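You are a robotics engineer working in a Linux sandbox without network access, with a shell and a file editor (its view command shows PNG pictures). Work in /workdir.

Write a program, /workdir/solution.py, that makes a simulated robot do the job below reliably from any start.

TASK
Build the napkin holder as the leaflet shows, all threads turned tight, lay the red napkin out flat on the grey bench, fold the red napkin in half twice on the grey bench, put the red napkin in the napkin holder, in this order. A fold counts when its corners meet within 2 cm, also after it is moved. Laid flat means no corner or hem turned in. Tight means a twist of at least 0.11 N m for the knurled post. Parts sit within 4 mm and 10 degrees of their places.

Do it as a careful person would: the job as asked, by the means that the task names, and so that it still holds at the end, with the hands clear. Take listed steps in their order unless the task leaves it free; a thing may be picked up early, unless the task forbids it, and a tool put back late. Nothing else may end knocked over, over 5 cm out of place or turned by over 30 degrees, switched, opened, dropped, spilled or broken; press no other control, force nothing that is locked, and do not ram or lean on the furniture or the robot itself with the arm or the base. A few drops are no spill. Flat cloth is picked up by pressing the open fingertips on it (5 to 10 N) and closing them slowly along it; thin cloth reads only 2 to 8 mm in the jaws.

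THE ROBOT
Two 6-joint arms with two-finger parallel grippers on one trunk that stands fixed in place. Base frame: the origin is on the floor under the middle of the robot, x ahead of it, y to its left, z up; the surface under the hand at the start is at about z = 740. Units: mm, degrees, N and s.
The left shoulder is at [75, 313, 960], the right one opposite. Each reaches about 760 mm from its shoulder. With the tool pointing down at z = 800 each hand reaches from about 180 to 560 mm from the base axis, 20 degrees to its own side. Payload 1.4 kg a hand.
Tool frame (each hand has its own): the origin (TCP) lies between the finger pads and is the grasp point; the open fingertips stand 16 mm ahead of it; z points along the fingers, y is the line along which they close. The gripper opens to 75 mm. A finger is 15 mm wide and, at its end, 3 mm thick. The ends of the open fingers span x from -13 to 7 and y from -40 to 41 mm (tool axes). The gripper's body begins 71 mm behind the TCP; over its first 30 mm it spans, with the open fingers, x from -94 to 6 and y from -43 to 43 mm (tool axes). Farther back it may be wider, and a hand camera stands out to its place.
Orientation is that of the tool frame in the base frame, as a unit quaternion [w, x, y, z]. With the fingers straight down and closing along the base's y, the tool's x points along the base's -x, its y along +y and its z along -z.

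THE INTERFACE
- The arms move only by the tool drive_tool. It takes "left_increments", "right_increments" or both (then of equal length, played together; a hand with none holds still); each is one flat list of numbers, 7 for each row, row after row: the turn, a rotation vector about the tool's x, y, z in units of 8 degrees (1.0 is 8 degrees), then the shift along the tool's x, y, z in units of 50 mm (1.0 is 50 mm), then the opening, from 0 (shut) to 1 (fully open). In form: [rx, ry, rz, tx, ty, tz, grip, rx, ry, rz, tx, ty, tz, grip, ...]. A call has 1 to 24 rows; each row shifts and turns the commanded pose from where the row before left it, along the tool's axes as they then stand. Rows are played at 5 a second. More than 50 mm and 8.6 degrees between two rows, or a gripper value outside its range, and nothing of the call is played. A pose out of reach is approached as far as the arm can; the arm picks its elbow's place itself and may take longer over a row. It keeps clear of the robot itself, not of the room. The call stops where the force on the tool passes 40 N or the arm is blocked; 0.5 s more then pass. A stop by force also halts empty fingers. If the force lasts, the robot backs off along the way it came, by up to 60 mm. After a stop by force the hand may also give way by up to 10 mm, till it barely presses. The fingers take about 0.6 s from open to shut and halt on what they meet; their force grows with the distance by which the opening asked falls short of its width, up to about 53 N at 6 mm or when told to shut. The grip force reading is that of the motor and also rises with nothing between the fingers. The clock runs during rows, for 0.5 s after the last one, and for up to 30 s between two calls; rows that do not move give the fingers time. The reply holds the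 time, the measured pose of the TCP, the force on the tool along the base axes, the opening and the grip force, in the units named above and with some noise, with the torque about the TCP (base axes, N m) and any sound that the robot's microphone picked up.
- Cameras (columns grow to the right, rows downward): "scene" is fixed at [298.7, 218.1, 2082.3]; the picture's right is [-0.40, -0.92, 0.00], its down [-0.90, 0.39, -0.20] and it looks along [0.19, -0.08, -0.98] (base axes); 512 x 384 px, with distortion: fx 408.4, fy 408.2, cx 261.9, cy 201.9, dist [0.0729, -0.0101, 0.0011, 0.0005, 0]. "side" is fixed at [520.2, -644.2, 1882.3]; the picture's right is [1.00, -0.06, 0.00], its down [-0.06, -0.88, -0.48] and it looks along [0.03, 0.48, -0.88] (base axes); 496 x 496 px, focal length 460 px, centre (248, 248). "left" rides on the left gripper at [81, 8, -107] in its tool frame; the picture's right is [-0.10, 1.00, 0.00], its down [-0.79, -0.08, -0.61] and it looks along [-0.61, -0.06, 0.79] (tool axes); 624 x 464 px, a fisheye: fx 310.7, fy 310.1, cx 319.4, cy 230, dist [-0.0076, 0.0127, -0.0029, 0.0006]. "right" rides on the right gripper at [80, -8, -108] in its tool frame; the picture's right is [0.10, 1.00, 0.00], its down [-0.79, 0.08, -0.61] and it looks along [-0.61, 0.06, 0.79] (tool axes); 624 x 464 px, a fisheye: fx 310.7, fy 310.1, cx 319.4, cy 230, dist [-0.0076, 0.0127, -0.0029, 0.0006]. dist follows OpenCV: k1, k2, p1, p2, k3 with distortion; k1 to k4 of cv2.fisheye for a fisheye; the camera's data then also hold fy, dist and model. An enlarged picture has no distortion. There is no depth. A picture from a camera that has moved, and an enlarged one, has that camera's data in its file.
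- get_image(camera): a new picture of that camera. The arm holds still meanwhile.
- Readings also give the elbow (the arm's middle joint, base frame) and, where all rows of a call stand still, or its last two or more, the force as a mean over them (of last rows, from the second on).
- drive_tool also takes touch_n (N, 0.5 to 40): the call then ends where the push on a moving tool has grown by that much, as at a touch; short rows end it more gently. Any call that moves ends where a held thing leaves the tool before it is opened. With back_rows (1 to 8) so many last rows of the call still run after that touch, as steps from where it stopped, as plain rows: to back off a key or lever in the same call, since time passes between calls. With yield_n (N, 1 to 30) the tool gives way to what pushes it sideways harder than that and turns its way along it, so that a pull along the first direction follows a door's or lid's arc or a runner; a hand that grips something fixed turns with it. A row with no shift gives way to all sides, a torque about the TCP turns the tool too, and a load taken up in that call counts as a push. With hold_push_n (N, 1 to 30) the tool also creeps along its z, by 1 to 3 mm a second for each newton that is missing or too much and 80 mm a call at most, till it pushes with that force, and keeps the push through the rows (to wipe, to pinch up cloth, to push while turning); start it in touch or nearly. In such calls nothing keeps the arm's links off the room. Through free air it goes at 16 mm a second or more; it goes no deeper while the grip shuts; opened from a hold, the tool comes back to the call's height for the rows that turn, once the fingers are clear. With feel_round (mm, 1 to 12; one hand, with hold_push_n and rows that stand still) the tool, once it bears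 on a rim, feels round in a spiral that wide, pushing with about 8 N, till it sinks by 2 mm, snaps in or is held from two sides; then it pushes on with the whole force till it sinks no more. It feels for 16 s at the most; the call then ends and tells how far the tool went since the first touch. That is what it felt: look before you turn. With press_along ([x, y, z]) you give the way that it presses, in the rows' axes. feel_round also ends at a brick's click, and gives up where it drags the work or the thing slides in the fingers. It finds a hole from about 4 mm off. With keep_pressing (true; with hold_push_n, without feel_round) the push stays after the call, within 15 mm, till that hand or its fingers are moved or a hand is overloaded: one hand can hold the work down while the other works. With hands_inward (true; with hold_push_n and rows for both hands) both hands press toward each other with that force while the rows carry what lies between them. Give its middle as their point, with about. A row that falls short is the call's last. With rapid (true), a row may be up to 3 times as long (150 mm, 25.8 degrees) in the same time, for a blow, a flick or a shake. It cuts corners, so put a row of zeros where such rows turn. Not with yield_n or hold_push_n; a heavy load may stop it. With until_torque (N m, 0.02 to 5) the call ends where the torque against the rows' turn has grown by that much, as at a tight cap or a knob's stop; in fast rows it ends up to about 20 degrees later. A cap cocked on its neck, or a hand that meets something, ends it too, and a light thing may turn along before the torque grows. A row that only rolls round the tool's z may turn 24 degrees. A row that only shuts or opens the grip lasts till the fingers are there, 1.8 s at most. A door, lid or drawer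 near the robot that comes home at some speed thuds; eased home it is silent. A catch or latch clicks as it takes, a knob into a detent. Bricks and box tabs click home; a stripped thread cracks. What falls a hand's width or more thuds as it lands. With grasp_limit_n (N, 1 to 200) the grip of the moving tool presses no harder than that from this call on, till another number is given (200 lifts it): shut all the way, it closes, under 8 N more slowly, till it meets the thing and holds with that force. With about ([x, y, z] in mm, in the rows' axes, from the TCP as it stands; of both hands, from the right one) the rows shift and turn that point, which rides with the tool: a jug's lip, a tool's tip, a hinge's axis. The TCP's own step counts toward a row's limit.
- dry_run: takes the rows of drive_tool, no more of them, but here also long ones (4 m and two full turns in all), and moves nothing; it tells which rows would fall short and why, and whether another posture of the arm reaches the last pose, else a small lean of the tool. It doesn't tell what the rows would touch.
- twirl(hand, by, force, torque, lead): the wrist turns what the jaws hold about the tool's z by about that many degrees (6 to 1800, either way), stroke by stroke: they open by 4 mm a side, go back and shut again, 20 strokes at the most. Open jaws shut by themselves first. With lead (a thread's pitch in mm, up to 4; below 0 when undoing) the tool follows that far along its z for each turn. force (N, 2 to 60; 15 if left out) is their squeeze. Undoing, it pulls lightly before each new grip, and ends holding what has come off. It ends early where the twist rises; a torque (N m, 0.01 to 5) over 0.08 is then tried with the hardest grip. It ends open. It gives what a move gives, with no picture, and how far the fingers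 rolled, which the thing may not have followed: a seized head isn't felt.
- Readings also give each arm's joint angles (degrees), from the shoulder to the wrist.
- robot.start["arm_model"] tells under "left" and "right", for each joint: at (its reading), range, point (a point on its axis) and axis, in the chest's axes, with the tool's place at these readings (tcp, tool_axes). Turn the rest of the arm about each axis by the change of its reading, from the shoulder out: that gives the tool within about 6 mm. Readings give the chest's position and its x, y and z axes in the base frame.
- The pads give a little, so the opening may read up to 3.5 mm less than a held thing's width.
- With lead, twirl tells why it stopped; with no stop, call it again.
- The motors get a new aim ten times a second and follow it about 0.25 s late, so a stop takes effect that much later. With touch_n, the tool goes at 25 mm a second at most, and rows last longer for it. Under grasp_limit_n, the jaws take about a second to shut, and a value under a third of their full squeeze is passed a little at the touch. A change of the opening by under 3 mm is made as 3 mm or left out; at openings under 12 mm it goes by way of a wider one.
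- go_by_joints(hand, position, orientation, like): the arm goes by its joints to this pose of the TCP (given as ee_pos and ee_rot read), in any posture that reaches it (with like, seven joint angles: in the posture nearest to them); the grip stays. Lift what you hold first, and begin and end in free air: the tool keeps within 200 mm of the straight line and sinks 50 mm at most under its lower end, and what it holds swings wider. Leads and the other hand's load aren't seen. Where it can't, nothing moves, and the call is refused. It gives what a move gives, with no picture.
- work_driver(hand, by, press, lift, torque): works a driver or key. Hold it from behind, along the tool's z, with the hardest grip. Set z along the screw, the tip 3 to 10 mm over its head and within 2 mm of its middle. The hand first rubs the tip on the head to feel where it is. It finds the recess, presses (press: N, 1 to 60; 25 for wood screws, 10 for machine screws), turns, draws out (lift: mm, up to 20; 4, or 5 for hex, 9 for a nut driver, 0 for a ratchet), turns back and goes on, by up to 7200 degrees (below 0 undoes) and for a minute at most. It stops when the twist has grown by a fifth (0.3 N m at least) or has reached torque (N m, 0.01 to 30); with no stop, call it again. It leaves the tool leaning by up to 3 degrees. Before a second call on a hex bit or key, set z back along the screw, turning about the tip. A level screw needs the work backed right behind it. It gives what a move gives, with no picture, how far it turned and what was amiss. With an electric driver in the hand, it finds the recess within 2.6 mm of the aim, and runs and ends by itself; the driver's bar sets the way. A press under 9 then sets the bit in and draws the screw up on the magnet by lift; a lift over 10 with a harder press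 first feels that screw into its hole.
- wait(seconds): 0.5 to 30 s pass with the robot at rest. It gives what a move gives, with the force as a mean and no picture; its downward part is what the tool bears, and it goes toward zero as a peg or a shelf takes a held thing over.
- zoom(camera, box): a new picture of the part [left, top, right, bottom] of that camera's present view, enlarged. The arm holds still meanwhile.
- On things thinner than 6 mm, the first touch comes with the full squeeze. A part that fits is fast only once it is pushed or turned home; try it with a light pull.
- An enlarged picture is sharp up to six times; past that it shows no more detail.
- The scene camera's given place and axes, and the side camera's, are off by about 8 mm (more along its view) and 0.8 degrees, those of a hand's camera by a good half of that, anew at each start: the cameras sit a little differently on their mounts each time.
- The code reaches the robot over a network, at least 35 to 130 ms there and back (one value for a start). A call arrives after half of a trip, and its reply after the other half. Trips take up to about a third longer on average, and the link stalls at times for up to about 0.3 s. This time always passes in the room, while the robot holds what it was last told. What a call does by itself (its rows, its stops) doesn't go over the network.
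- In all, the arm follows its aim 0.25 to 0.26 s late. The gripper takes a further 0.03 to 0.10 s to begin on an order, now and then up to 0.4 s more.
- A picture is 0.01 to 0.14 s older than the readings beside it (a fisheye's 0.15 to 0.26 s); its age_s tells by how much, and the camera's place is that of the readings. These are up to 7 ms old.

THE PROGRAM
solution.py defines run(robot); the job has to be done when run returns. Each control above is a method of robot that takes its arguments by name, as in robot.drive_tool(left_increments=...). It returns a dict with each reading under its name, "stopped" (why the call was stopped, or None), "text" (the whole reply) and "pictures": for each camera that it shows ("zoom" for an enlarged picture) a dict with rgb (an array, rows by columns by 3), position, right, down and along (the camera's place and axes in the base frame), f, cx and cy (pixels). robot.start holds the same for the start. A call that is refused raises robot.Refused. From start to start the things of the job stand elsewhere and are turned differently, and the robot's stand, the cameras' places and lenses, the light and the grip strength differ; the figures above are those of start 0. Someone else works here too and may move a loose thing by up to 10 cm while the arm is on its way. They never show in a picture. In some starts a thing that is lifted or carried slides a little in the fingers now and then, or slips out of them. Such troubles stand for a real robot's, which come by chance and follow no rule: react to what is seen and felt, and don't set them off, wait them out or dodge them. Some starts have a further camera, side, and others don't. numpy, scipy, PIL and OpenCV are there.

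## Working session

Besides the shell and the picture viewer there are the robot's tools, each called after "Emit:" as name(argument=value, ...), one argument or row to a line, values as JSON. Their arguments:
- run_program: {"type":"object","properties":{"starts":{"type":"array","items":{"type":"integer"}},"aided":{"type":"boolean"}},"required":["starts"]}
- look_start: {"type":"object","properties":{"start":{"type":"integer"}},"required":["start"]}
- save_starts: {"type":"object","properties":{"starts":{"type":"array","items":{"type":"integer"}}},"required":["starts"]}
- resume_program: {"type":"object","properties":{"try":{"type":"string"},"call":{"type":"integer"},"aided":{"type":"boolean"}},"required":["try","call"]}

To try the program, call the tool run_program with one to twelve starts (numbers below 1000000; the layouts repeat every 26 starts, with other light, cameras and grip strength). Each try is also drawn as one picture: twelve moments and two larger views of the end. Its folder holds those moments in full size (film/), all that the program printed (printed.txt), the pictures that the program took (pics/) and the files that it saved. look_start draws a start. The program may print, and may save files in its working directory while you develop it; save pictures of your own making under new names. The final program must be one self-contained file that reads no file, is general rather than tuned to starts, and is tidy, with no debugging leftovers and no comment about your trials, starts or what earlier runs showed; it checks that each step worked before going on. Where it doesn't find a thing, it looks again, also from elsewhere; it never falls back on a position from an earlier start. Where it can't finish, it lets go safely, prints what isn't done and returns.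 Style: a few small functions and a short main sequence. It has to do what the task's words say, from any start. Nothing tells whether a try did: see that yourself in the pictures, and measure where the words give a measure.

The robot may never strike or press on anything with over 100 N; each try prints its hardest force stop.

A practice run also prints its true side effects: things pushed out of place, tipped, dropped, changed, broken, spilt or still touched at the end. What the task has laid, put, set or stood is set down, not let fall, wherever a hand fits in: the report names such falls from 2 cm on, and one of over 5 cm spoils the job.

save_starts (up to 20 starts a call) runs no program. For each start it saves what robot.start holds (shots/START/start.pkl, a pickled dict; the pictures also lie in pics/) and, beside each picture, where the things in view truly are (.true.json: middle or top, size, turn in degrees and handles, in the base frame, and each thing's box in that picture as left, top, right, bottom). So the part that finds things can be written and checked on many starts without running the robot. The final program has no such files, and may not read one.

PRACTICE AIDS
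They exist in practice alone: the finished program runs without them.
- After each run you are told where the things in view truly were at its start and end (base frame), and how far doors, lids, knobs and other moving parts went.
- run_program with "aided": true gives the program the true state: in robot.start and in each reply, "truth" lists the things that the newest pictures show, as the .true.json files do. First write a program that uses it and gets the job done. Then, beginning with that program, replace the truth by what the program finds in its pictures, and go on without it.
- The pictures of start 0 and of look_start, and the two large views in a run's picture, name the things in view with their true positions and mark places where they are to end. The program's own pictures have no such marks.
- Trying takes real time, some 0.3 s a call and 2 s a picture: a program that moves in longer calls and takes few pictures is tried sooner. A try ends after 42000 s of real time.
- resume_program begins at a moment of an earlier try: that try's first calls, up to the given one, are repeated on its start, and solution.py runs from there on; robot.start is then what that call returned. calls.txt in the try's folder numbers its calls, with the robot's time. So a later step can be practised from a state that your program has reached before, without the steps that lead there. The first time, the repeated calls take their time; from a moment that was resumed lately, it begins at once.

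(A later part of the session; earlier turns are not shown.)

```bash
cd /workdir && cat src/c_plan.py && sed -n 1,205p src/d_survey.py
```

```text
# ---------------------------------------------------------------- the room, and ways through it

TRUNK = [Block(shift(0, 0, 822), (148, 420, 22), 21), Block(shift(0, 0, 1000), (0, 0, 600), 45)]
TRUNK += [Block(shift(60, y, 900), (0, 0, 80), 68) for y in (-300, 300)]


class Room:
    """What is known of the bench and the things on it."""

    def __init__(self, robot):
        self.rig = Rig(robot)
        self.bench = self.holder = self.board = None
        self.parts, self.heap, self.clutter = [], [], []
        self.mishaps, self.chance = 0, np.random.default_rng(0)

    def whims(self, shape):
        """Random additions to the scores of plans, so that after mishaps other plans get their turn."""
        return self.chance.normal(0, min(self.mishaps, 4), shape)

    def fixtures(self):
        """The bench, and walls that may stand beside and behind it."""
        x, y = BENCH_SIZE / 2
        return [Block(self.bench @ shift(z=-200), (x, y, 200)), Block(self.bench @ shift(y=y + 215), (2000, 200, 2000)),
                Block(self.bench @ shift(x=x + 200), (200, 2000, 2000))]

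    def obstacles(self, without=()):
        blocks = self.fixtures() + self.heap + self.clutter
        if self.holder is not None:
            blocks += [Block(self.holder, (HOLDER_HALF, HOLDER_HALF, HOLDER_TOP)), Block(self.board, (*BOARD_HALF, BOARD_TOP))]
            blocks += [capsule(*carry(self.board, [(x, y, 5), (x, y, 24)]), 8) for x in (-35, 35) for y in (-22, 140)]
            blocks += [capsule(*carry(self.holder, [(x, y, 5), (x, y, SOCKET_TOP - 6)]), 7)
                       for x in (-SOCKET_X, SOCKET_X) for y in (-SOCKET_Y, SOCKET_Y)]
            blocks += [Block(self.holder @ shift(y=SLOT_Y), (39, 6, SLOT_TOP)), Block(self.board @ shift(y=-128), (24, 7, 22))]
            blocks += [Block(self.holder @ shift(x, STUD_Y), (0, 0, STUD_TOP - 3), 3) for x in (-STUD_X, STUD_X)]
            blocks += [Block(self.board @ shift(x, -75), (0, 0, 16), 3) for x in (-41, 41)]
        for part in self.parts:
            if part not in without and part.pose is not None:
                blocks += part.blocks()
        return blocks

    def clearance(self, hand, tools, width=None, without=(), other=None, load=True):
        """For each tool pose, the least distance from the hand and its load to anything else."""
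        tools = np.asarray(tools).reshape(-1, 4, 4)
        balls = hand_balls(hand.opening if width is None else width)
        if hand.part is not None and load:
            balls = np.r_[balls, place_balls(hand.grasp, hand.part.balls)]
        points, least = place_balls(tools, balls)[..., :3], trunk_gap(hand, tools, balls)
        for block in self.obstacles([*without, hand.part]):
            near = norm(tools[:, :3, 3] - block.centre) < block.reach + 340
            if near.any():
                least[near] = np.minimum(least[near], (block.distance(points[near]) - balls[:, 3]).min(1))
        partner = self.rig.other(hand)
        if other is not False:
            theirs = arm_balls(partner, partner.aim if other is None else other) + [0, 0, 0, 20]
            theirs = theirs[theirs[:, 3] > 29]
            least = np.minimum(least, (norm(points[:, balls[:, 3] > 9, None] - theirs[:, :3])
                                       - balls[balls[:, 3] > 9, 3:] - theirs[:, 3]).min((1, 2)))
        return least


def place_balls(poses, balls):
    """Balls carried by one or many poses."""
    centres = balls[:, :3] @ np.swapaxes(poses[..., :3, :3], -1, -2) + poses[..., None, :3, 3]
    return np.concatenate([centres, np.broadcast_to(balls[:, 3:], (*centres.shape[:-1], 1))], -1)


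def trunk_gap(hand, tools, balls):
    """The room left to the robot's own trunk, which it keeps clear of by its motors' readings."""
    points = place_balls(hand.motors(tools), balls)[..., :3]
    return np.min([block.distance(points) - balls[:, 3] for block in TRUNK], (0, -1))


def ball_gap(a, b):
    """The least distance from one or many sets of balls to another."""
    return (norm(a[..., None, :3] - b[:, :3]) - a[..., None, 3] - b[:, 3]).min((-1, -2))


def arm_balls(hand, tool, width=None):
    upper, fore, wrist, _ = arm_frames(hand.side, hand.joints(tool))
    links = np.r_[np.linspace(at(upper), at(fore), 5), np.linspace(at(fore), at(wrist), 5)]
    return np.r_[place_balls(tool, hand_balls(hand.opening if width is None else width)), np.c_[links, np.full(10, 64.0)]]


def route(room, hand, goal, margin):
    """A free way through the air to the goal, as poses."""
    start = hand.aim
    ends = room.clearance(hand, [start, goal])
    best, best_gap = None, -np.inf
    aside, chance = hand.side * 110 * Y + 40 * Z, room.chance
    ways = [(0, 0, 0), (50 * Z, 50 * Z, 0), (0, 90 * Z, 0), (90 * Z, 0, 0), (110 * Z, 110 * Z, 0), (0, aside, 0), (aside, 0, 0), (aside, aside, 0),
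            (-80 * start[:3, 2], 0, 0), (0, -80 * goal[:3, 2], 0), (-80 * start[:3, 2], -80 * goal[:3, 2], 0), (60 * Z, 60 * Z, 1), (0, 0, 1)]
    ways += [(chance.normal(aside / 3, 60) * (i % 3 != 0), chance.normal(aside / 3, 60) * (i % 3 != 1), i % 2) for i in range(90)]
    for leave, arrive, by_home in ways:
        stops = [moved(start, leave), *[rest_pose(hand)] * by_home, moved(goal, arrive)]
        if np.any(hand.slack(stops) < np.minimum(0.5, hand.slack([start, *[start] * by_home, goal]) - 0.1)):
            continue
        path = hand.line(stops[0]) if np.any(leave) else []
        for a, b in zip(stops, stops[1:]):
            path += hand.arc(b, a)
        path += hand.line(goal, start=stops[-1]) if np.any(arrive) else []
        dense = [blend(a, b, share) for a, b in zip([start] + path, path) for share in (0.5, 1.0)]
        gone = np.array([[apart(p, end)[0] for end in (start, goal)] for p in dense])
        wanted = np.minimum(margin, (ends - 2 + 0.15 * gone).min(1))
        gap = (room.clearance(hand, dense) - wanted).min()
        if gap > best_gap:
            best, best_gap = path, gap
        if gap >= 0:
            break
    if best_gap < 4 - margin:
        raise Mishap(f"no free way for the {hand.name} hand to {at(goal).round()}")
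    return best


def travel(room, hand, goal, opening=None):
    """Move a hand through the air; where it is held up, it tries a wider way."""
    if np.any(np.array(apart(hand.aim, hand.pose)) > (30, 10)):
        hand.command = hand.read.copy()
    for margin in (12, 30, 50):
        path = route(room, hand, goal, margin)
        hand.follow(path + path[-1:], opening)
        if np.all(np.array(apart(hand.pose, goal)) < np.array((9, 2.2)) * (1 if margin == 12 else 1.6)):
            return
        hand.command = hand.read.copy()
    raise Mishap(f"the {hand.name} hand is blocked")


def rest_pose(hand):
    return shift(290, 340 * hand.side, 960) @ DOWN


def park_pose(room, hand):
    """A pose far to the hand's own side, clear of the walls."""
    for y, yaw in ((470, 30), (470, 0), (445, 0), (420, 0), (395, 0), (370, 0)):
        tool = shift(200, y * hand.side, 980) @ turn(Z, yaw * hand.side) @ DOWN
        balls = place_balls(tool, hand_balls(JAW_SPAN))
        if min((wall.distance(balls[:, :3]) - balls[:, 3]).min() for wall in room.fixtures()) > 20:
            break
    return tool


def park(room, *hands):
    """Move hands out of the scene camera's way."""
    for hand in hands:
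        if apart(hand.aim, park_pose(room, hand))[0] > 15:
            travel(room, hand, park_pose(room, hand))


def attitudes(tilts=(0, 15, 30, 45), step=15):
    """Tool orientations that lean from straight down by the given angles."""
    leans = [np.eye(4)] * (0 in tilts) + [turn(turn(Z, a)[:3, 0], t) for t in tilts if t for a in range(0, 360, 30)]
    return np.array([lean @ turn(Z, yaw) @ DOWN for lean in leans for yaw in range(0, 360, step)])


ATTITUDES = attitudes((0, 15, 30, 45, 60, 75))


def lookouts(room, hand, point, distances, lowest=850.0, gaze=(-0.3, 0, 1)):
    """Free, reachable tool poses whose camera has the point in the open part of its picture."""
    tools = np.concatenate([ATTITUDES] * len(distances))
    sight = np.repeat(distances, len(ATTITUDES))[:, None] * unit(gaze) + at(hand.mount)
    tools[:, :3, 3] = point - np.einsum("nij,nj->ni", tools[:, :3, :3], sight)
    tools = tools[(hand.slack(tools) > 5) & (tools[:, 2, 3] > lowest)]
    return tools[room.clearance(hand, tools, JAW_SPAN if hand.part is None else None) > 25] if len(tools) else tools


def gaze_of(hand, tools, point):
    return unit(point - (tools @ hand.mount)[..., :3, 3])


def look_at(room, hand, point, distance, along=-Z, lowest=850.0):
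    """Move a hand's camera so that it sees the point along about the given direction."""
    for stretch in (1.0, 1.3, 1.7, 2.3):
        tools = lookouts(room, hand, point, [distance * stretch], lowest)
        if len(tools):
            effort = np.abs(hand.joints(tools) - hand.joints(hand.aim)).sum(1)
            travel(room, hand, tools[np.argmax(gaze_of(hand, tools, point) @ unit(along) - effort / 1500)])
            return hand.picture()
    raise Mishap(f"the {hand.name} hand cannot look at {point.round()}")


# ---------------------------------------------------------------- finding the bench and boards, and calibrating

WIDE_SEARCH, NEAR_SEARCH, FINE_SEARCH = (50, 35, 25, 18, 12, 8, 5, 3, 2), (16, 11, 8, 5, 3, 2), (6, 4, 3, 2)


class Plan:
    """A picture redrawn as seen from straight above, for one height."""

    def __init__(self, view, z, low, high, cell):
        self.low, self.cell = np.array(low[:2], float), cell
        self.points = np.dstack(np.meshgrid(np.arange(low[0], high[0], cell), np.arange(low[1], high[1], cell), [z], indexing="ij"))
        pixels = view.project(self.points)
        self.seen = view.inside(pixels)
        self.rgb = sample(view.rgb, pixels)
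        self.logs = np.log(cv2.GaussianBlur(self.rgb.astype(np.float32), (0, 0), 0.8) + 20)

    def cells(self, points):
        return (np.asarray(points)[..., :2] - self.low) / self.cell

    def place(self, cells):
        return self.low + np.asarray(cells) * self.cell


def best_rectangle(plan, score, half, band, yaws):
    """The flat pose of the rectangle that has the highest scores just inside and the lowest just outside."""
    span = int((norm(half) + band) / plan.cell) + 1
    grid = np.dstack(np.mgrid[-span:span + 1, -span:span + 1]) * plan.cell
    best = (-np.inf, None)
    for yaw in yaws:
        over = (np.abs(grid @ turn(Z, yaw)[:2, :2]) - half).max(-1)
        kernel = np.float32(-np.sign(over) * (np.abs(over) < band))
        match = cv2.filter2D(np.float32(score * plan.seen), -1, kernel, borderType=cv2.BORDER_CONSTANT)
        cell = np.unravel_index(match.argmax(), match.shape)
        if match[cell] > best[0]:
            best = (match[cell], flat_pose(*plan.place(cell), yaw))
    return best[1]


def within(points, centre, half):
    return (np.abs(carry(inv(centre), points)[..., :2]) < half).all(-1)


def find_bench(view):
    """The bench is a cooler grey than the walls and the floor."""
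    plan = Plan(view, BENCH_Z, (-300, -1400), (1400, 1000), 10.0)
    light, warmth = plan.logs.mean(-1), plan.logs[..., 0] - plan.logs[..., 2]
    plain = plan.seen & (light > np.median(light[plan.seen]) - 0.45) & (np.abs(warmth - np.median(warmth[plan.seen])) < 0.2)
    around = ndimage.uniform_filter(warmth * plain, 21) / np.maximum(ndimage.uniform_filter(1.0 * plain, 21), 1e-3)
    return best_rectangle(plan, np.clip(around - warmth, -0.03, 0.03) * plain, BENCH_SIZE / 2, 50, range(-60, 61, 3))


def bench_colours(plan, bench):
    """Redness, yellowness and lightness, relative to the bench's grey."""
    logs = plan.logs - np.median(plan.logs[plan.seen & within(plan.points, bench, BENCH_SIZE / 2)], axis=0)
    return logs[..., 0] - logs[..., 1], logs[..., 1] - logs[..., 2], logs.mean(-1)


def own_hand(view, camera):
    """The looking hand, as a screen that hides things."""
    return [(camera[:1], gripper(view.width))] if view.hand else []


def oriented(view, guess, turns, mark, look, before):
    """Of the turns of a board that look alike, the one nearest to how it stood, or with its mark where the picture has it."""
    options = [guess @ turn(Z, a) for a in turns]
    if before is not None:
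        return min(options, key=lambda option: apart(option, before)[1])
    scores = [np.sort(sample(tone(view, look), view.project(carry(t, mark))[None])[0])[-len(mark) // 3:].mean() for t in options]
    return options[int(np.argmax(scores))]


SLOT_MARK = box(np.linspace(-30, 30, 7), (SLOT_Y - 3, SLOT_Y, SLOT_Y + 3), (SLOT_TOP - 2,))
STAND_MARK = box(np.linspace(-30, 30, 7), (-132, -128, -124), (25, 35, 45))


def sight_boards(room):
    """For the holder and the parts board, how well the scene camera shows it, and its pose."""
    view = room.rig.overview()
    plan = Plan(view, BENCH_Z + 8, (-200, -1100), (1000, 900), 5.0)
    red, yellow, _ = bench_colours(plan, room.bench)
    wood = (yellow > 0.2) & (red > 0.05) & (red < 1.3 * yellow) & within(plan.points, room.bench, BENCH_SIZE / 2)
    holder = best_rectangle(plan, wood, np.full(2, HOLDER_HALF), 40, range(0, 90, 2))
    board = best_rectangle(plan, wood & ~within(plan.points, holder, HOLDER_HALF + 20), BOARD_HALF, 40, range(0, 180, 2))
    found = []
    for guess, shape, *marks in ((holder, HOLDER, (0, 90, 180, 270), SLOT_MARK, "dark", room.holder),
                                 (board, BOARD, (0, 180), STAND_MARK, "teal", room.board)):
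        near = room.rig.zoom(view, carry(guess, shape[0].points * 1.2))
        place = Unknown(oriented(near, guess, *marks), (8, 8, 0), (0, 0, 3))
        camera = Unknown(near.pose, (0, 0, 15), 0)
        sight = Sight(near, [camera], [place], shape)
        found.append((fit([sight], [place, camera], WIDE_SEARCH[3:]), place.value))
        trace(sight, f"{found[-1][0]:.2f}")
    return found


def find_boards(room):
    """The poses of the holder and the parts board; the arms are moved where they hide them."""
    found = []
    for inward in (False, True):
        for hand in room.rig.hands:
            travel(room, hand, shift(240, 130 * hand.side, 990) @ turn(Z, -25 * hand.side) @ DOWN if inward else park_pose(room, hand))
        found.append(sight_boards(room))
        shares, places = zip(*(max(options, key=lambda option: option[0]) for options in zip(*found)))
        if min(shares) > 0.85:
            break
    return places


def calibrate_mount(hand, views):
    """Find how the camera sits on the hand from the fingers' outlines."""
    mount = Unknown(hand.mount, 4.0, 0.3)
    if fit([Sight(v, [mount], [], gripper(v.width, "dark")) for v in views], [mount], WIDE_SEARCH[1:]) < 0.5:
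        raise Failed(f"the {hand.name} camera does not show the fingers")
    hand.mount = mount.value


class Calibration:
    """Joint offsets of both arms, the scene camera's pose and the boards' places, from sightings of the boards."""

    def __init__(self, room):
        self.room, self.sightings = room, []
        self.guesses = (room.holder, room.board, room.rig.scene_pose)
        self.x = np.zeros(30)
        self.spread = np.r_[[0.7, 0.9, 0.9, 4, 3, 3, 18, 14, 8] * 2, [25, 25, 3] * 2, [6, 6, 9, 0.6, 0.6, 0.6]]

    def add(self, view, name, reaches=WIDE_SEARCH):
        hand, shape = view.hand, {"holder": HOLDER, "board": BOARD}[name]
        camera = Unknown(view.tool if hand else view.pose, 15 if hand else 25, 4 if hand else 1.5)
        chain = [camera, hand.mount] if hand else [camera]
        sight = Sight(view, chain, [getattr(self.room, name)], shape, own_hand(view, chain))
        share = fit([sight], [camera], reaches)
        trace(sight, f"{name} {share:.2f}")
        if share < (0.8 if hand else 0.6):
            return False
        slop = np.diag(np.square([0.8] * 3 + [0.15] * 3 if hand else [0.3] * 3 + [0.02] * 3))
        self.sightings.append((hand, hand and inverse(hand.side, hand.read), name, inv(getattr(self.room, name)) @ camera.value,
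                               np.linalg.inv(np.linalg.cholesky(camera.covariance + slop))))
        self.solve()
        return True

    def add_scene(self):
        rig = self.room.rig
        for name in ("holder", "board"):
            self.add(rig.zoom(rig.overview(), carry(getattr(self.room, name), box((-170, 170), (-170, 170), (0,)))), name, WIDE_SEARCH[2:])

    def unpack(self, x):
        x = x * self.spread
        arms = {hand: (x[9 * i:9 * i + 6], x[9 * i + 6:9 * i + 9]) for i, hand in enumerate(self.room.rig.hands)}
        boards = {name: self.guesses[i] @ flat_pose(*x[18 + 3 * i:21 + 3 * i], z=0) for i, name in enumerate(("holder", "board"))}
        return arms, boards, self.guesses[2] @ twist(x[24:])

    def errors(self, x):
        arms, boards, scene = self.unpack(x)
        out = [x]
        for hand, joints, name, seen, weight in self.sightings:
            camera = moved(forward(hand.side, joints + arms[hand][0]), arms[hand][1]) if hand else scene
            error = weight @ untwist(inv(boards[name] @ seen) @ camera)
            out.append(error / (1 + error @ error / 25) ** 0.25)
        return np.concatenate(out)

    def solve(self):
        self.x = least_squares(self.errors, self.x, method="lm", xtol=1e-3, ftol=1e-3).x
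        arms, boards, self.room.rig.scene_pose = self.unpack(self.x)
        self.room.holder, self.room.board = boards["holder"], boards["board"]
        for hand, (offsets, base) in arms.items():
            hand.offsets, hand.base = offsets, base


def varied_lookouts(room, hand, point, distances, count):
    """Poses that see the point from above, with joint angles as unlike each other as can be."""
    tools = lookouts(room, hand, point, distances, 880)
    steep = -gaze_of(hand, tools, point)[:, 2] if len(tools) else np.zeros(0)
    tools = tools[steep > min(0.75, steep.max(initial=0) - 0.1)]
    joints, chosen = hand.joints(tools) * [2, 1, 1, 1, 1, 0.5], []
    gaps = np.full(len(tools), np.inf)
    while len(chosen) < min(count, len(tools)):
        chosen.append(int(gaps.argmax()) if chosen else int(norm(joints - joints.mean(0)).argmin()))
        gaps = np.minimum(gaps, norm(joints - joints[chosen[-1]]))
    return tools[sorted(chosen, key=lambda i: joints[i, 5])]


def survey(room):
    """Find the bench, the holder and the parts board, and calibrate arms and cameras on them."""
    rig = room.rig
    room.bench = find_bench(View(rig.robot.start["pictures"]["scene"]))
    room.holder, room.board = find_boards(room)
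    calibration = Calibration(room)
    for hand, own, far in ((rig.right, "holder", "board"), (rig.left, "board", "holder")):
        views = [look_at(room, hand, at(getattr(room, own)), 380, lowest=900)]
        for opening in (40, JAW_SPAN):
            hand.jaws(opening)
            views.append(hand.picture())
        calibrate_mount(hand, views)
        good = 0
        for name, distances, count in ((own, (300, 400), 6), (far, (450, 560), 2)):
            for tool in varied_lookouts(room, hand, at(getattr(room, name)), distances, count):
                with contextlib.suppress(Failed):
                    travel(room, hand, tool)
                good += calibration.add(hand.picture(), name, WIDE_SEARCH if good < 3 else NEAR_SEARCH)
        if good < 3:
            raise Failed(f"the {hand.name} camera does not show the boards")
        park(room, hand)
    calibration.add_scene()
```

```bash
cd /workdir && sed -i '2s/.*/import glob,re,os/' dev/lengths.py && ./py dev/lengths.py 062 063; cat dev/vc.py dev/pick.py dev/rows.sh
```

```text
0 0.35 22 longest [244. 286. 312. 329. 342.] second [102. 136. 249. 299. 330.] longest-est [131. 164. 186. 196. 205.] second-est [-21.  18. 114. 152. 193.]
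0.35 0.6 17 longest [236. 280. 316. 327. 336.] second [166. 216. 273. 294. 303.] longest-est [  8.  34.  55.  69. 108.] second-est [-67.  -4.  13.  48.  53.]
0.6 0.8 26 longest [258. 310. 319. 326. 340.] second [237. 288. 309. 320. 329.] longest-est [ 18.  45.  60.  89. 103.] second-est [-19.  28.  37.  84.  93.]
0.8 0.88 24 longest [283. 309. 319. 326. 340.] second [237. 270. 298. 316. 324.] longest-est [-3. 24. 46. 56. 67.] second-est [-30.  -8.  15.  42.  50.]
0.88 1.2 44 longest [195. 290. 319. 332. 342.] second [189. 277. 288. 315. 329.] longest-est [-8. -0.  9. 32. 45.] second-est [-45. -19.  -7.  16.  30.]
from util import *
def cl(run,name):
    v=kept(run,name); low,high=v.on_level(box((0,v.size[0]-1),(0,v.size[1]-1),(0,))[:,:2],742).min(0)[:2],v.on_level(box((0,v.size[0]-1),(0,v.size[1]-1),(0,))[:,:2],742).max(0)[:2]
    c=Cloth(Plan(v,742,np.maximum(low,(120,-800)),np.minimum(high,(900,600)),1.0),v.grey); c.tc=(np.array(v.truth[0]['own_corners'])+v.off)[:,:2] if v.truth else []; c.open=v.truth[0]['lies_open'] if v.truth else 0
    c.marks=getattr(v,'marks',[])
    return c
def drawcloth(c,extra=(),scale=1.0,pad=40):
    im=c.plan.rgb.copy(); P=lambda p: tuple(int(round(v)) for v in c.plan.cells(p)[::-1])
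    for p in c.outline[::3]: im[P(p)[::-1]]=(255,255,0)
    for t in c.tips:
        cv2.circle(im,P(t.place),2,(0,0,255),-1)
        if t.true>0.05: cv2.putText(im,'%d'%(t.true*100),P(t.place-14*unit(t.ways.sum(0))+[4,-10]),0,.5,(0,0,160),2)
    for i,p in enumerate(extra): cv2.circle(im,P(p),4,(0,255,0),1); cv2.putText(im,str(i),P(p),0,.5,(0,255,255),1)
    for a,b in getattr(c,'marks',[]): cv2.line(im,P(a),P(b),(255,255,255),2)
    u=c.plan.cells(c.outline); a=np.maximum(u.min(0)-pad,0).astype(int); b=(u.max(0)+pad).astype(int)
    return cv2.resize(im[a[0]:b[0],a[1]:b[1]],None,fx=scale,fy=scale,interpolation=cv2.INTER_CUBIC)
# pick.py RUN cols size start/name[:label] ...  -> a.png (name@ = plan view)
import sys,os
from vc import *
run,cols,size=sys.argv[1],int(sys.argv[2]),int(sys.argv[3])
tiles=[]
for it in sys.argv[4:]:
    it,_,lab=it.partition(':'); s,n=it.split('/'); r=f'{run}_start{s}'; tile=np.zeros((size,size,3),np.uint8)
    if os.path.exists(f'/workdir/runs/{r}/{n.rstrip("@")}.png'):
        if n.endswith('@'):
            c=cl(r,n[:-1]); im=drawcloth(c,c.tc,1,28); n+=' %.2f'%c.open
        else: im=np.array(Image.open(f'/workdir/runs/{r}/{n}.png').convert('RGB'))
        k=size/max(*im.shape[:2],430*('@' in n)); im=cv2.resize(im,None,fx=k,fy=k,interpolation=cv2.INTER_AREA)[:size,:size]; tile[:im.shape[0],:im.shape[1]]=im
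        cv2.putText(tile,f'{s} {n} {lab}',(2,size-5),0,.45,(255,255,0),1)
    tiles.append(tile)
while len(tiles)%cols: tiles.append(np.zeros((size,size,3),np.uint8))
save('/workdir/a.png',np.vstack([np.hstack(tiles[i:i+cols]) for i in range(0,len(tiles),cols)]))
#!/bin/bash
# rows.sh RUN size "starts" names... : one row per start
python3 - "$@" <<'PY'
import sys,os; sys.path.insert(0,'/workdir/dev')
from vc import *
run,size,starts,names=sys.argv[1],int(sys.argv[2]),sys.argv[3].split(),sys.argv[4:]
rows=[]
for s in starts:
    row=[]
    for n in names:
        r=f'{run}_start{s}'; tile=np.zeros((size,size,3),np.uint8)
        if os.path.exists(f'/workdir/runs/{r}/{n.rstrip("@")}.png'):
            if n.endswith('@'):
                c=cl(r,n[:-1]); im=drawcloth(c,c.tc,1,28); n+=' %.2f'%c.open
            else: im=np.array(Image.open(f'/workdir/runs/{r}/{n}.png').convert('RGB'))
            k=size/max(*im.shape[:2],430*('@' in n)); im=cv2.resize(im,None,fx=k,fy=k,interpolation=cv2.INTER_AREA)[:size,:size]; tile[:im.shape[0],:im.shape[1]]=im
            cv2.putText(tile,f'{s} {n}',(2,size-5),0,.45,(255,255,0),1)
        row.append(tile)
    rows.append(np.hstack(row))
save('/workdir/a.png',np.vstack(rows))
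PY
```

```bash
cd /workdir && ./py dev/lands.py 062 063 2>&1 | cut -c1-170; cat dev/layouts.py; ./py - <<'E'
from util import *
for x in (225,280):
  for z in (1060,1100):
    for yaw in (90,-90):
        out=[]
        for b in (0,15,30,45,60,75):
            ok=[a for a in range(-45,46,5) if joint_slack(inverse(-1,shift(x,-170,z)@turn(Y,-a)@turn(X,b)@turn(Z,yaw)@DOWN@pose(-FINGERTIPS)))>3]
            out.append((b,min(ok,default=None)))
        print(x,z,yaw,out)
E
```

```text
way 1 140 rows [  0   0   0 140]
  z -9..2: n 68 clean 0.43 tucks [ 1  1  2  2  3  4  5  7 15 16 18 25 31 31 33 34 38] fwd [-20.   3.  22.]
  z 2..6: n 12 clean 0.42 tucks [ 2  2  5  7  9 12 16 17 19 21 28 72] fwd [ 3. 11. 25.]
  z 6..12: n 17 clean 0.47 tucks [ 1  3  4  4  5  6  7  8 14 15 16 17 32 37 40 50 64] fwd [-5. 14. 40.]
  z 12..20: n 10 clean 0.30 tucks [ 2  3  3  9 16 18 28 29 31 47] fwd [-10.  10.  43.]
  z 20..35: n 9 clean 0.67 tucks [ 0  1  3  3  7  9 24 30 31] fwd [ 8. 17. 39.]
  z 35..55: n 16 clean 0.62 tucks [ 1  1  2  2  2  3  3  4  5  8 14 19 23 32 64 77] fwd [-42.   4.  39.]
  z 55..99: n 8 clean 0.88 tucks [ 1  2  3  3  3  4  5 14] fwd [-102.    5.   13.]
way -1 86 rows [ 0  0  0 84  2]
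  z -9..2: n 6 clean 1.00 tucks [0 1 2 4 7 7] fwd [-34. -23. -12.]
  z 2..6: n 11 clean 1.00 tucks [0 1 1 1 2 2 2 2 3 3 3] fwd [-44. -38. -32.]
  z 6..12: n 14 clean 0.86 tucks [ 1  2  2  2  2  2  3  5  5  5  7  7 14 15] fwd [-36. -26. -16.]
  z 12..20: n 15 clean 0.87 tucks [ 2  2  2  2  2  2  2  4  5  6  6  7  9 10 12] fwd [-47. -34. -14.]
  z 20..35: n 15 clean 1.00 tucks [0 2 2 2 2 2 3 4 4 4 4 5 5 7 8] fwd [-47. -34. -24.]
  z 35..55: n 18 clean 0.83 tucks [ 0  1  1  2  2  2  2  2  3  3  3  4  5  8  9 12 13 13] fwd [-42. -25. -11.]
  z 55..99: n 7 clean 0.86 tucks [ 1  2  3  5  5  5 13] fwd [-55. -26.  -6.]
from util import *
def layout(i):
    T={}
    for cam in ('scene','side'):
        for t in json.load(open(f'/workdir/shots/{i}/pics/000_{cam}.true.json'))['things']:
            T.setdefault(t['name'],[]); 
            if not any(np.allclose(u.get('centre',u.get('top')),t.get('centre',t.get('top')),atol=1) and u.keys()==t.keys() for u in T[t['name']]): T[t['name']].append(t)
    return T
if __name__=='__main__':
    T=layout(2)
    for k,v in T.items():
        for t in v: print({a:b for a,b in t.items() if a!='box'})
class FakeRobot:
    def __init__(s,i): s.start=shot(i)
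def true_room(i):
    T=layout(i); room=Room(FakeRobot(i)); g=lambda n,k='centre': [t for t in T[n] if k in t][0]
    b=g('grey bench','top'); room.bench=flat_pose(*b['top'][:2],b['yaw']+90)
    h=g('napkin holder'); room.holder=flat_pose(*h['centre'][:2],h['yaw']); b=g('rail board'); room.board=flat_pose(*b['centre'][:2],b['yaw'])
    room.T=T
    return room
def free_floor(room,points):
    """distance of bench points from holder, board and bench edges / far zone"""
    p=np.c_[points[...,:2].reshape(-1,2),np.full(points[...,0].size,745.)]
    d=[Block(room.holder,(HOLDER_HALF,HOLDER_HALF,99)).distance(p),Block(room.board,(*BOARD_HALF,99)).distance(p)]
    x=carry(inv(room.bench),p)[:,0]+395
    return np.min(d+[x,490-x],0).reshape(points.shape[:-1])
225 1060 90 [(0, 25), (15, 10), (30, 5), (45, 5), (60, 15), (75, None)]
225 1060 -90 [(0, None), (15, 15), (30, 10), (45, 15), (60, 20), (75, None)]
225 1100 90 [(0, None), (15, 25), (30, 15), (45, 15), (60, 25), (75, None)]
225 1100 -90 [(0, None), (15, 25), (30, 20), (45, 25), (60, 40), (75, None)]
280 1060 90 [(0, 20), (15, 10), (30, 5), (45, 5), (60, 5), (75, None)]
280 1060 -90 [(0, None), (15, 10), (30, 5), (45, 5), (60, 5), (75, 25)]
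280 1100 90 [(0, 30), (15, 20), (30, 15), (45, 10), (60, 15), (75, None)]
280 1100 -90 [(0, None), (15, 20), (30, 15), (45, 15), (60, 20), (75, None)]
```

```bash
cd /workdir && cat dev/tipdata.py | head -30; ./py - <<'E'
from sub import sub
sub('g_cloth.py','NAPKIN, CLOTH_Z = 368.0, BENCH_Z + 2','NAPKIN, CLOTH_Z = 375.0, BENCH_Z + 2\nSTRIPES, FIRST_STRIPE = 50.0, 37.5  # from stripe to stripe, and about how far the first is from a hem')
sub('g_cloth.py','''class Cloth:
''','''def strip(start, way, steps, aside):
    """Points at steps along a way, each in a row that reaches aside."""
    return start + steps[:, None, None] * way + aside


def stripe_wave(reds, steps):
    """The stripes of a strip as a complex wave, whose angle tells where they lie."""
    profile = reds.mean(1)
    return (profile.mean() - profile) @ np.exp(2j * np.pi * steps / STRIPES)


def wave_shift(wave):
    return np.angle(wave) * STRIPES / (2 * np.pi)


class Cloth:
''')
sub('g_cloth.py','''        flaws = np.array([abs(ways[0] @ ways[1]) / 0.35, bent / 7, norm(place - self.outline[index]) / 12, (1 - stripes) / 0.7])
''','''        steps = np.arange(12, 12 + STRIPES)
        tucks = [wave_shift(stripe_wave(self.read(self.red, strip(place, way, steps, steps[::4, None] * other)), steps - FIRST_STRIPE)) for way, other in (ways, ways[::-1])]
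        flaws = np.array([abs(ways[0] @ ways[1]) / 0.35, bent / 7, norm(place - self.outline[index]) / 12, (1 - stripes) / 0.7, *np.divide(tucks, 9)])
        self.dbg = getattr(self, 'dbg', []) + [flaws]
''')
E
python3 build.py >/dev/null; ./py - <<'E'
from vc import *
import glob,pickle
rows=[]
for f in sorted(glob.glob('/workdir/runs/06[23]_start*/r?.pk')):
    r,n=f.split('/')[-2],f.split('/')[-1][:-3]
    c=cl(r,n)
    if not len(c.tc): continue
    for t,fl in zip(c.tips,c.dbg):
        old=np.exp(-(fl[:4]**4).sum())
        if old>0.3: rows.append((norm(c.tc-t.place).min(),old,t.true,fl[4]*9,fl[5]*9,r,n))
pickle.dump(rows,open('/tmp/tips.pkl','wb'))
R=np.array([r[:5] for r in rows])
for lo,hi in((0,4),(4,7),(7,12),(12,20),(20,35),(35,60),(60,999)):
    m=(R[:,0]>=lo)&(R[:,0]<hi); print(lo,hi,m.sum(),'pass',(R[m,2]>0.4).mean().round(2))
print(np.histogram(R[R[:,0]<5,3:].ravel(),np.arange(-14,15,2))[0])
E
```

```text
from vc import *
import glob,pickle
out=[]
for f in sorted(glob.glob('/workdir/runs/06[23]_start*/r[1-9].png')+glob.glob('/workdir/runs/059_start*/r[1-9].png')):
    r,n=f.split('/')[-2],f.split('/')[-1][:-4]
    try: c=cl(r,n)
    except Exception as e: continue
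    if not len(c.tc): continue
    for t in c.tips:
        if t.true>0.1:
            d=norm(c.tc-t.place).min(); g=np.arange(-6,100)
            patch=c.read(c.red,t.place+g[:,None,None]*t.ways[0]+g[None,:,None]*t.ways[1])
            out.append((r,n,t.true,d,patch))
pickle.dump(out,open('/tmp/tips.pkl','wb'))
0 4 152 pass 0.92
4 7 51 pass 0.76
7 12 34 pass 0.41
12 20 30 pass 0.13
20 35 61 pass 0.15
35 60 41 pass 0.27
60 999 12 pass 0.25
[  0   2   1   6  31 109  21  18  37 104  17   0   3   0]
```

```bash
cd /workdir && ./py - <<'E'
from sub import sub
sub('g_cloth.py','50.0, 37.5','50.0, 38.5')
sub('g_cloth.py',"        self.dbg = getattr(self, 'dbg', []) + [flaws]\n",'')
s=open('/workdir/src/g_cloth.py').read()
s+='''

def off_middle(hand, cloth, pinch, drawn):
    """By the stripes in the hand's picture, how far along its closing way the jaws stand from the cloth's point that is to be pinched,
    and how far the cloth has been drawn in from each side, which should be about `drawn`."""
    view, tip, steps = hand.picture(), carry(hand.pose, FINGERTIPS)[:2], np.arange(42, 42 + 2 * STRIPES)
    aside = np.arange(0, 16, 2)[:, None] * square_to(pinch.closing) * np.sign(square_to(pinch.closing) @ (cloth.centre - pinch.place))
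    pulls = []
    for way in (pinch.closing, -pinch.closing):
        pixels = view.project(np.pad(strip(tip, way, steps, aside), [(0, 0), (0, 0), (0, 1)], constant_values=CLOTH_Z))
        seen = stripe_wave(redness(np.log(sample(view.rgb, pixels) + 20.0)), steps)
        planned = stripe_wave(cloth.read(cloth.red, strip(pinch.place, way, steps + drawn, aside)), steps)
        pulls.append(drawn + wave_shift(planned / seen))
    return (pulls[0] - pulls[1]) / 2, np.mean(pulls)
'''
open('/workdir/src/g_cloth.py','w').write(s)

s=open('/workdir/src/h_handling.py').read()
a=s.index('# Where a ridge goes'); b=s.index('def within_reach')
s=s[:a]+'''# Where a ridge goes as the hanging cloth is pulled out: back and up from its last place, and the fingers' lean toward the cloth.
# It waits at the hang, goes through the swing at a stop per row, and slowly through the touchdown. Then the jaws open by `parting`.
Pull = collections.namedtuple("Pull", "hang swing touchdown parting")
HEM_PULL = Pull([(359, 355, 40), (359, 335, 40)], [(231, 297, 36), (124, 202, 25), (39, 91, 12)], [(-10, 44, 7), (-20, 29, 5), (-10, 10, 3), (0, 2, 0)], 55)
ROUGH_PULL = Pull([(352, 372, 0), (352, 352, 0)], [(241, 345, 0), (137, 280, -8), (59, 147, -16), (16, 52, -20)], [(0, 13, -20)], 55)
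FOLD_PULL = Pull([(245, 208, 22), (245, 188, 22)], [(165, 168, 22), (100, 100, 24), (58, 46, 27)], [(28, 17, 30), (0, 10, 30)], 18)
STOW_PULL = Pull([(228, 260, 30), (228, 226, 30)], [(145, 198, 27), (75, 135, 20), (22, 68, 11)], [(-10, 42, 7), (-20, 29, 5), (-10, 11, 3), (0, 4, 0)], 55)


'''+s[b:]
s=s.replace('Pinch = collections.namedtuple("Pinch", "place closing cost exact skew", defaults=(0.0, True, 0.0))  # skew: of the cloth there, to the ridge',
 '# `skew` is that of the cloth there, to the ridge. An exact pinch is aimed by the hand\'s camera, and an even one has to draw in both sides alike.\nPinch = collections.namedtuple("Pinch", "place closing cost skew exact even", defaults=(0.0, 0.0, True, False))')
a=s.index('class Drape'); b=s.index('    def stretch')
s=s[:a]+'''class Drape(Carry):
    """Pinch the napkin, lift it till it hangs, and pull it out on the bench. As the jaws open, the trailing finger stands still."""

    def __init__(self, room, pinches, inward, end, pull, widest=0.0, over=25.0):
        super().__init__(room, pinches, inward, widest)
        self.end, self.pull = end, pull
        back, height, lean = pull.hang[0]
        lift = [blend(self.start, end @ shift(back), share) @ shift(z=z) @ turn(Y, -share * lean)
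                for share, z in ((0, 0), (0, 50), (0.2, 0.55 * height), *((share, height + over) for share in (0.4, 0.7, 1)))]
        lay = [end @ shift(x, 0, z) @ turn(Y, -lean) for x, z, lean in pull.hang + pull.swing + pull.touchdown]
        self.stops = np.array(lift + lay + [lay[-1] @ shift(-pull.parting / 2, 0, z) for z in (0, 50)])

    def held(self):
        return all(hand.width > PLEAT for hand in self.grips)

    def play(self, cloth):
        rig, landing = self.room.rig, 8 + len(self.pull.swing)
        self.shifts = pinch_up(self.room, cloth, {hand: (path[0], self.grips[hand][1]) for hand, path in self.paths(0, 1).items()})
        print("   lift", sweep(rig, self.paths(1, 6), 40), [hand.width for hand in self.grips])
        if self.widest > self.span and self.held():
            self.stretch()
        sweep(rig, self.paths(6, 7))
        rig.update(rig.robot.wait(seconds=1.0))
        watch_hang(self)
        sweep(rig, self.paths(7, 8), 15)
        print("   pull", rig.drive({hand: [(tool, 0) for tool in path] for hand, path in self.paths(8, landing).items()}, rapid=True))
        print("   down", sweep(rig, self.paths(landing, -2), 14), [hand.width for hand in self.grips])
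        watch_down(self)
        parting = self.pull.parting
        shares = np.linspace(0, 1, 2 + parting // 15)[1:]
        rig.drive({hand: [(blend(*path[:2], share), share * parting) for share in shares] + [(blend(*path[1:], share), parting) for share in (0, 0.4, 1)]
                   for hand, path in self.paths(-3).items()})

'''+s[b:]
a=s.index('def pinch_up'); b=s.index('def press_and_close')
s=s[:a]+'''def pinch_up(room, cloth, targets):
    """Pinch a pleat with each hand at its (tool pose, pinch); returns by how much the hands' own cameras corrected these."""
    rig, shifts, drawn = room.rig, {hand: np.zeros(3) for hand in targets}, dict.fromkeys(targets, 0.0)
    for hand, (tool, _) in targets.items():
        travel(room, hand, moved(tool, 45 * Z), PINCH_OPENING)
    for attempt, tilt in enumerate((1.5, 3.0, 0.0)):
        tools = {hand: moved(tool @ pose(FINGERTIPS) @ turn(X, tilt * np.sign(tool[:2, 1] @ pinch.closing) * (not pinch.even)) @ pose(-FINGERTIPS), 4 * Z)
                 for hand, (tool, pinch) in targets.items()}
        sweep(rig, {hand: [moved(tool, shifts[hand])] for hand, tool in tools.items()}, 20)
        rig.settle({hand: moved(tool, shifts[hand]) for hand, tool in tools.items()}, 2.0, 1)
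        shifts.update({hand: seen_shift(hand, cloth, pinch.place, shifts[hand]) for hand, (_, pinch) in targets.items() if pinch.exact and not drawn[hand]})
        if any(hand.slack(moved(tool, shifts[hand])) < 0 for hand, tool in tools.items()):
            break
        rig.settle({hand: moved(tool, shifts[hand]) for hand, tool in tools.items()}, 1.3, 3)
        for hand, (_, pinch) in targets.items():
            if pinch.even:
                print("   before", hand.name, np.round(off_middle(hand, cloth, pinch, drawn[hand]), 1))
        press_and_close(rig, list(tools))
        print("   pinched", tilt, [(hand.name, hand.width) for hand in tools])
        for hand, (_, pinch) in list(targets.items()):
            miss = 0.0
            if pinch.even and hand.width > PLEAT:
                miss, drawn[hand] = off_middle(hand, cloth, pinch, max(PINCH_OPENING / 2, drawn[hand] + 10))
                print("   after", hand.name, round(miss, 1), round(drawn[hand], 1))
            if hand.width > PLEAT and abs(miss) < (3, 4, np.inf)[attempt]:
                del targets[hand]
            else:
                shifts[hand] = shifts[hand] - np.r_[miss * pinch.closing, 0]
        if not targets:
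            return shifts
        let_go(rig, targets, 6)
    let_go(rig, shifts, 60)
    raise Mishap("a pinch did not take")


'''+s[b:]
s=s.replace("FINGERTIPS = np.array([0.0, 0.0, 16.0])\n","")
open('/workdir/src/h_handling.py','w').write(s)
sub('a_zshapes.py','FINGER_TIP = np.array','FINGERTIPS = np.array([0.0, 0.0, 16.0])\nFINGER_TIP = np.array')

sub('i_napkin.py','abs(by) / 2, True, skew)','abs(by) / 2, skew)')
sub('i_napkin.py','misses.min() / 4, False))','misses.min() / 4, exact=False))')
sub('i_napkin.py','''        if 150 < span < NAPKIN + 25:
            yield 100 * (a.true + b.true) + 70 * hem +''','''        if 150 < span < NAPKIN + 25:
            offsets = cloth.plan.points[..., :2] - a.place
            hem += max(0, cloth.squareness(np.abs(offsets @ inward - 30) < 40, along)) / 2
            yield 100 * (a.true + b.true) + 70 * hem +''')
sub('i_napkin.py','''                way = (inward, toward, depth, HEM_PULL) if neat else (-inward * np.sign(inward[0]), away, depth, ROUGH_PULL)
                drape = Drape(room, pinches, *way, 55.0, NAPKIN + 10).plan()''','''                way = (inward, toward, HEM_PULL) if neat else (-inward * np.sign(inward[0]), away, ROUGH_PULL)
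                drape = Drape(room, pinches, *way, NAPKIN + 5).plan()''')
sub('i_napkin.py','-X[:2], away, depth, ROUGH_PULL, 55.0)','-X[:2], away, ROUGH_PULL)')
sub('i_napkin.py','cloth.share > 0.985','cloth.share > 0.95')
sub('i_napkin.py','min() > NAPKIN - 18','min() > NAPKIN - 22')
s=open('/workdir/src/i_napkin.py').read()
a=s.index('def middle_pinch'); b=s.index('def plan_fold')
s=s[:a]+'''def middle_pinch(cloth, middle, inward, inset):
    """The pinch just inside an edge that is equally far from both its ends."""
    along, steps = square_to(inward) * np.sign(square_to(inward)[0]), np.arange(-230, 231)
    covered = cloth.read(cloth.mask, strip(middle, along, steps, np.arange(15, 45, 3)[:, None] * inward)).mean(1)
    line = middle + along * (covered @ steps / covered.sum()) + np.arange(-15, 60)[:, None] * inward
    return Pinch(line[np.argmax(cloth.read(cloth.depth, line) >= inset)], along, even=True)


def fold_drape(room, pinches):
    """Lift the napkin by its middle line, so that the halves hang side by side, and pull them out together."""
    span = norm(pinches[0].place - pinches[1].place)
    middle = free_place(room, (NAPKIN / 2, span + 50), heading(room.bench[:, 0]), (390, 0))
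    return Drape(room, [[pinch] for pinch in pinches], middle[:2, 0], middle @ shift(PINCH_OPENING / 2 - NAPKIN / 4), FOLD_PULL).plan()


'''+s[b:]
s+='''

def plan_stow(room, cloth, held, into):
    """Lift the folded napkin by the corner that lies toward `held`, and pull it out along a diagonal of the holder."""
    frame, size = cloth.rectangle()
    corners = carry(frame, box(*zip(-size / 2, size / 2), (0,)))[:, :2]
    corner = corners[np.argmax(corners @ held)]
    inward = unit(cloth.centre - corner)
    line = corner + np.arange(60)[:, None] * inward
    pinch = Pinch(line[np.argmax(cloth.read(cloth.depth, line) >= 12)] + inward * PINCH_OPENING / 2, inward)
    back = NAPKIN / 8 ** 0.5 - 17 - PINCH_OPENING
    drapes = [Drape(room, [[pinch]], inward, into @ turn(Z, yaw) @ shift(-back), STOW_PULL, over=70).plan(hand) for yaw in (45, 135, 225, 315) for hand in room.rig.hands]
    print("   stow", [round(min(drape.cost, 999)) for drape in drapes])
    return min(drapes, key=lambda drape: drape.cost + 3 * room.whims(()))
'''
open('/workdir/src/i_napkin.py','w').write(s)
E
grep -n "part.pose = \|def relocate\|def build_holder\|def persist\|def find_clutter" src/e_parts.py src/f_assemble.py; sed -n '/^def persist/,$p' src/f_assemble.py; sed -n '/^def relocate/,/^def /p' src/f_assemble.py src/e_parts.py
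```

```text
src/e_parts.py:132:def find_clutter(room):
src/e_parts.py:246:        part.pose = found
src/e_parts.py:277:    part.pose = last if best[1] is None else best[1]
src/e_parts.py:289:            part.pose = place
src/e_parts.py:291:    part.pose = None
src/e_parts.py:300:    part.pose = last
src/e_parts.py:308:            part.pose = room.holder @ part.seat
src/e_parts.py:315:            part.pose = board @ part.stand
src/e_parts.py:318:def relocate(room):
src/f_assemble.py:179:        part.pose = swung(part, view)
src/f_assemble.py:230:            part.pose = seen
src/f_assemble.py:235:            part.pose = bedded(room, part.kind, part.pose)
src/f_assemble.py:339:    part.pose = swung(part, view) if kind is RAIL else part.pose
src/f_assemble.py:354:    part.pose = hand.pose @ hand.grasp
src/f_assemble.py:607:def persist(room, what, step, recover, most=10):
src/f_assemble.py:626:def build_holder(room):
def persist(room, what, step, recover, most=10):
    """Take steps till one tells that the thing is done; after a mishap, recover first."""
    room.mishaps, amiss = 0, False
    for _ in range(3 * most):
        try:
            if amiss:
                recover()
            amiss = False
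            if step():
                return
        except Mishap as mishap:
            print(f"Trying again: {mishap}.")
            room.mishaps, amiss = room.mishaps + 1, True
        if room.mishaps > most:
            break
        checkpoint(room, what)
    raise Failed(f"I could not {what}")


def build_holder(room):
    """Fit the parts in the leaflet's order."""
    list_parts(room)
    for part in room.parts[:2]:
        persist(room, "find both posts", lambda: search(room, part) or True, lambda: relocate(room), 3)
    if lane(room, room.holder) < LANE:
        persist(room, "make room", lambda: drag_holder(room) or True, lambda: relocate(room))
    for part in room.parts:
        persist(room, f"fit a {part.kind.name}", lambda: fit_step(room, part), lambda: find_again(room, part))
def relocate(room):
    """Look anew at the whole bench, where things may have been moved."""
    holder, board = find_boards(room)
    if np.any(np.array(apart(holder, room.holder)) > (8, 2)):
        place_holder(room, holder)
    if np.any(np.array(apart(board, room.board)) > (8, 2.5)):
        place_board(room, board)
    park(room, *room.rig.hands)
    find_clutter(room)
```

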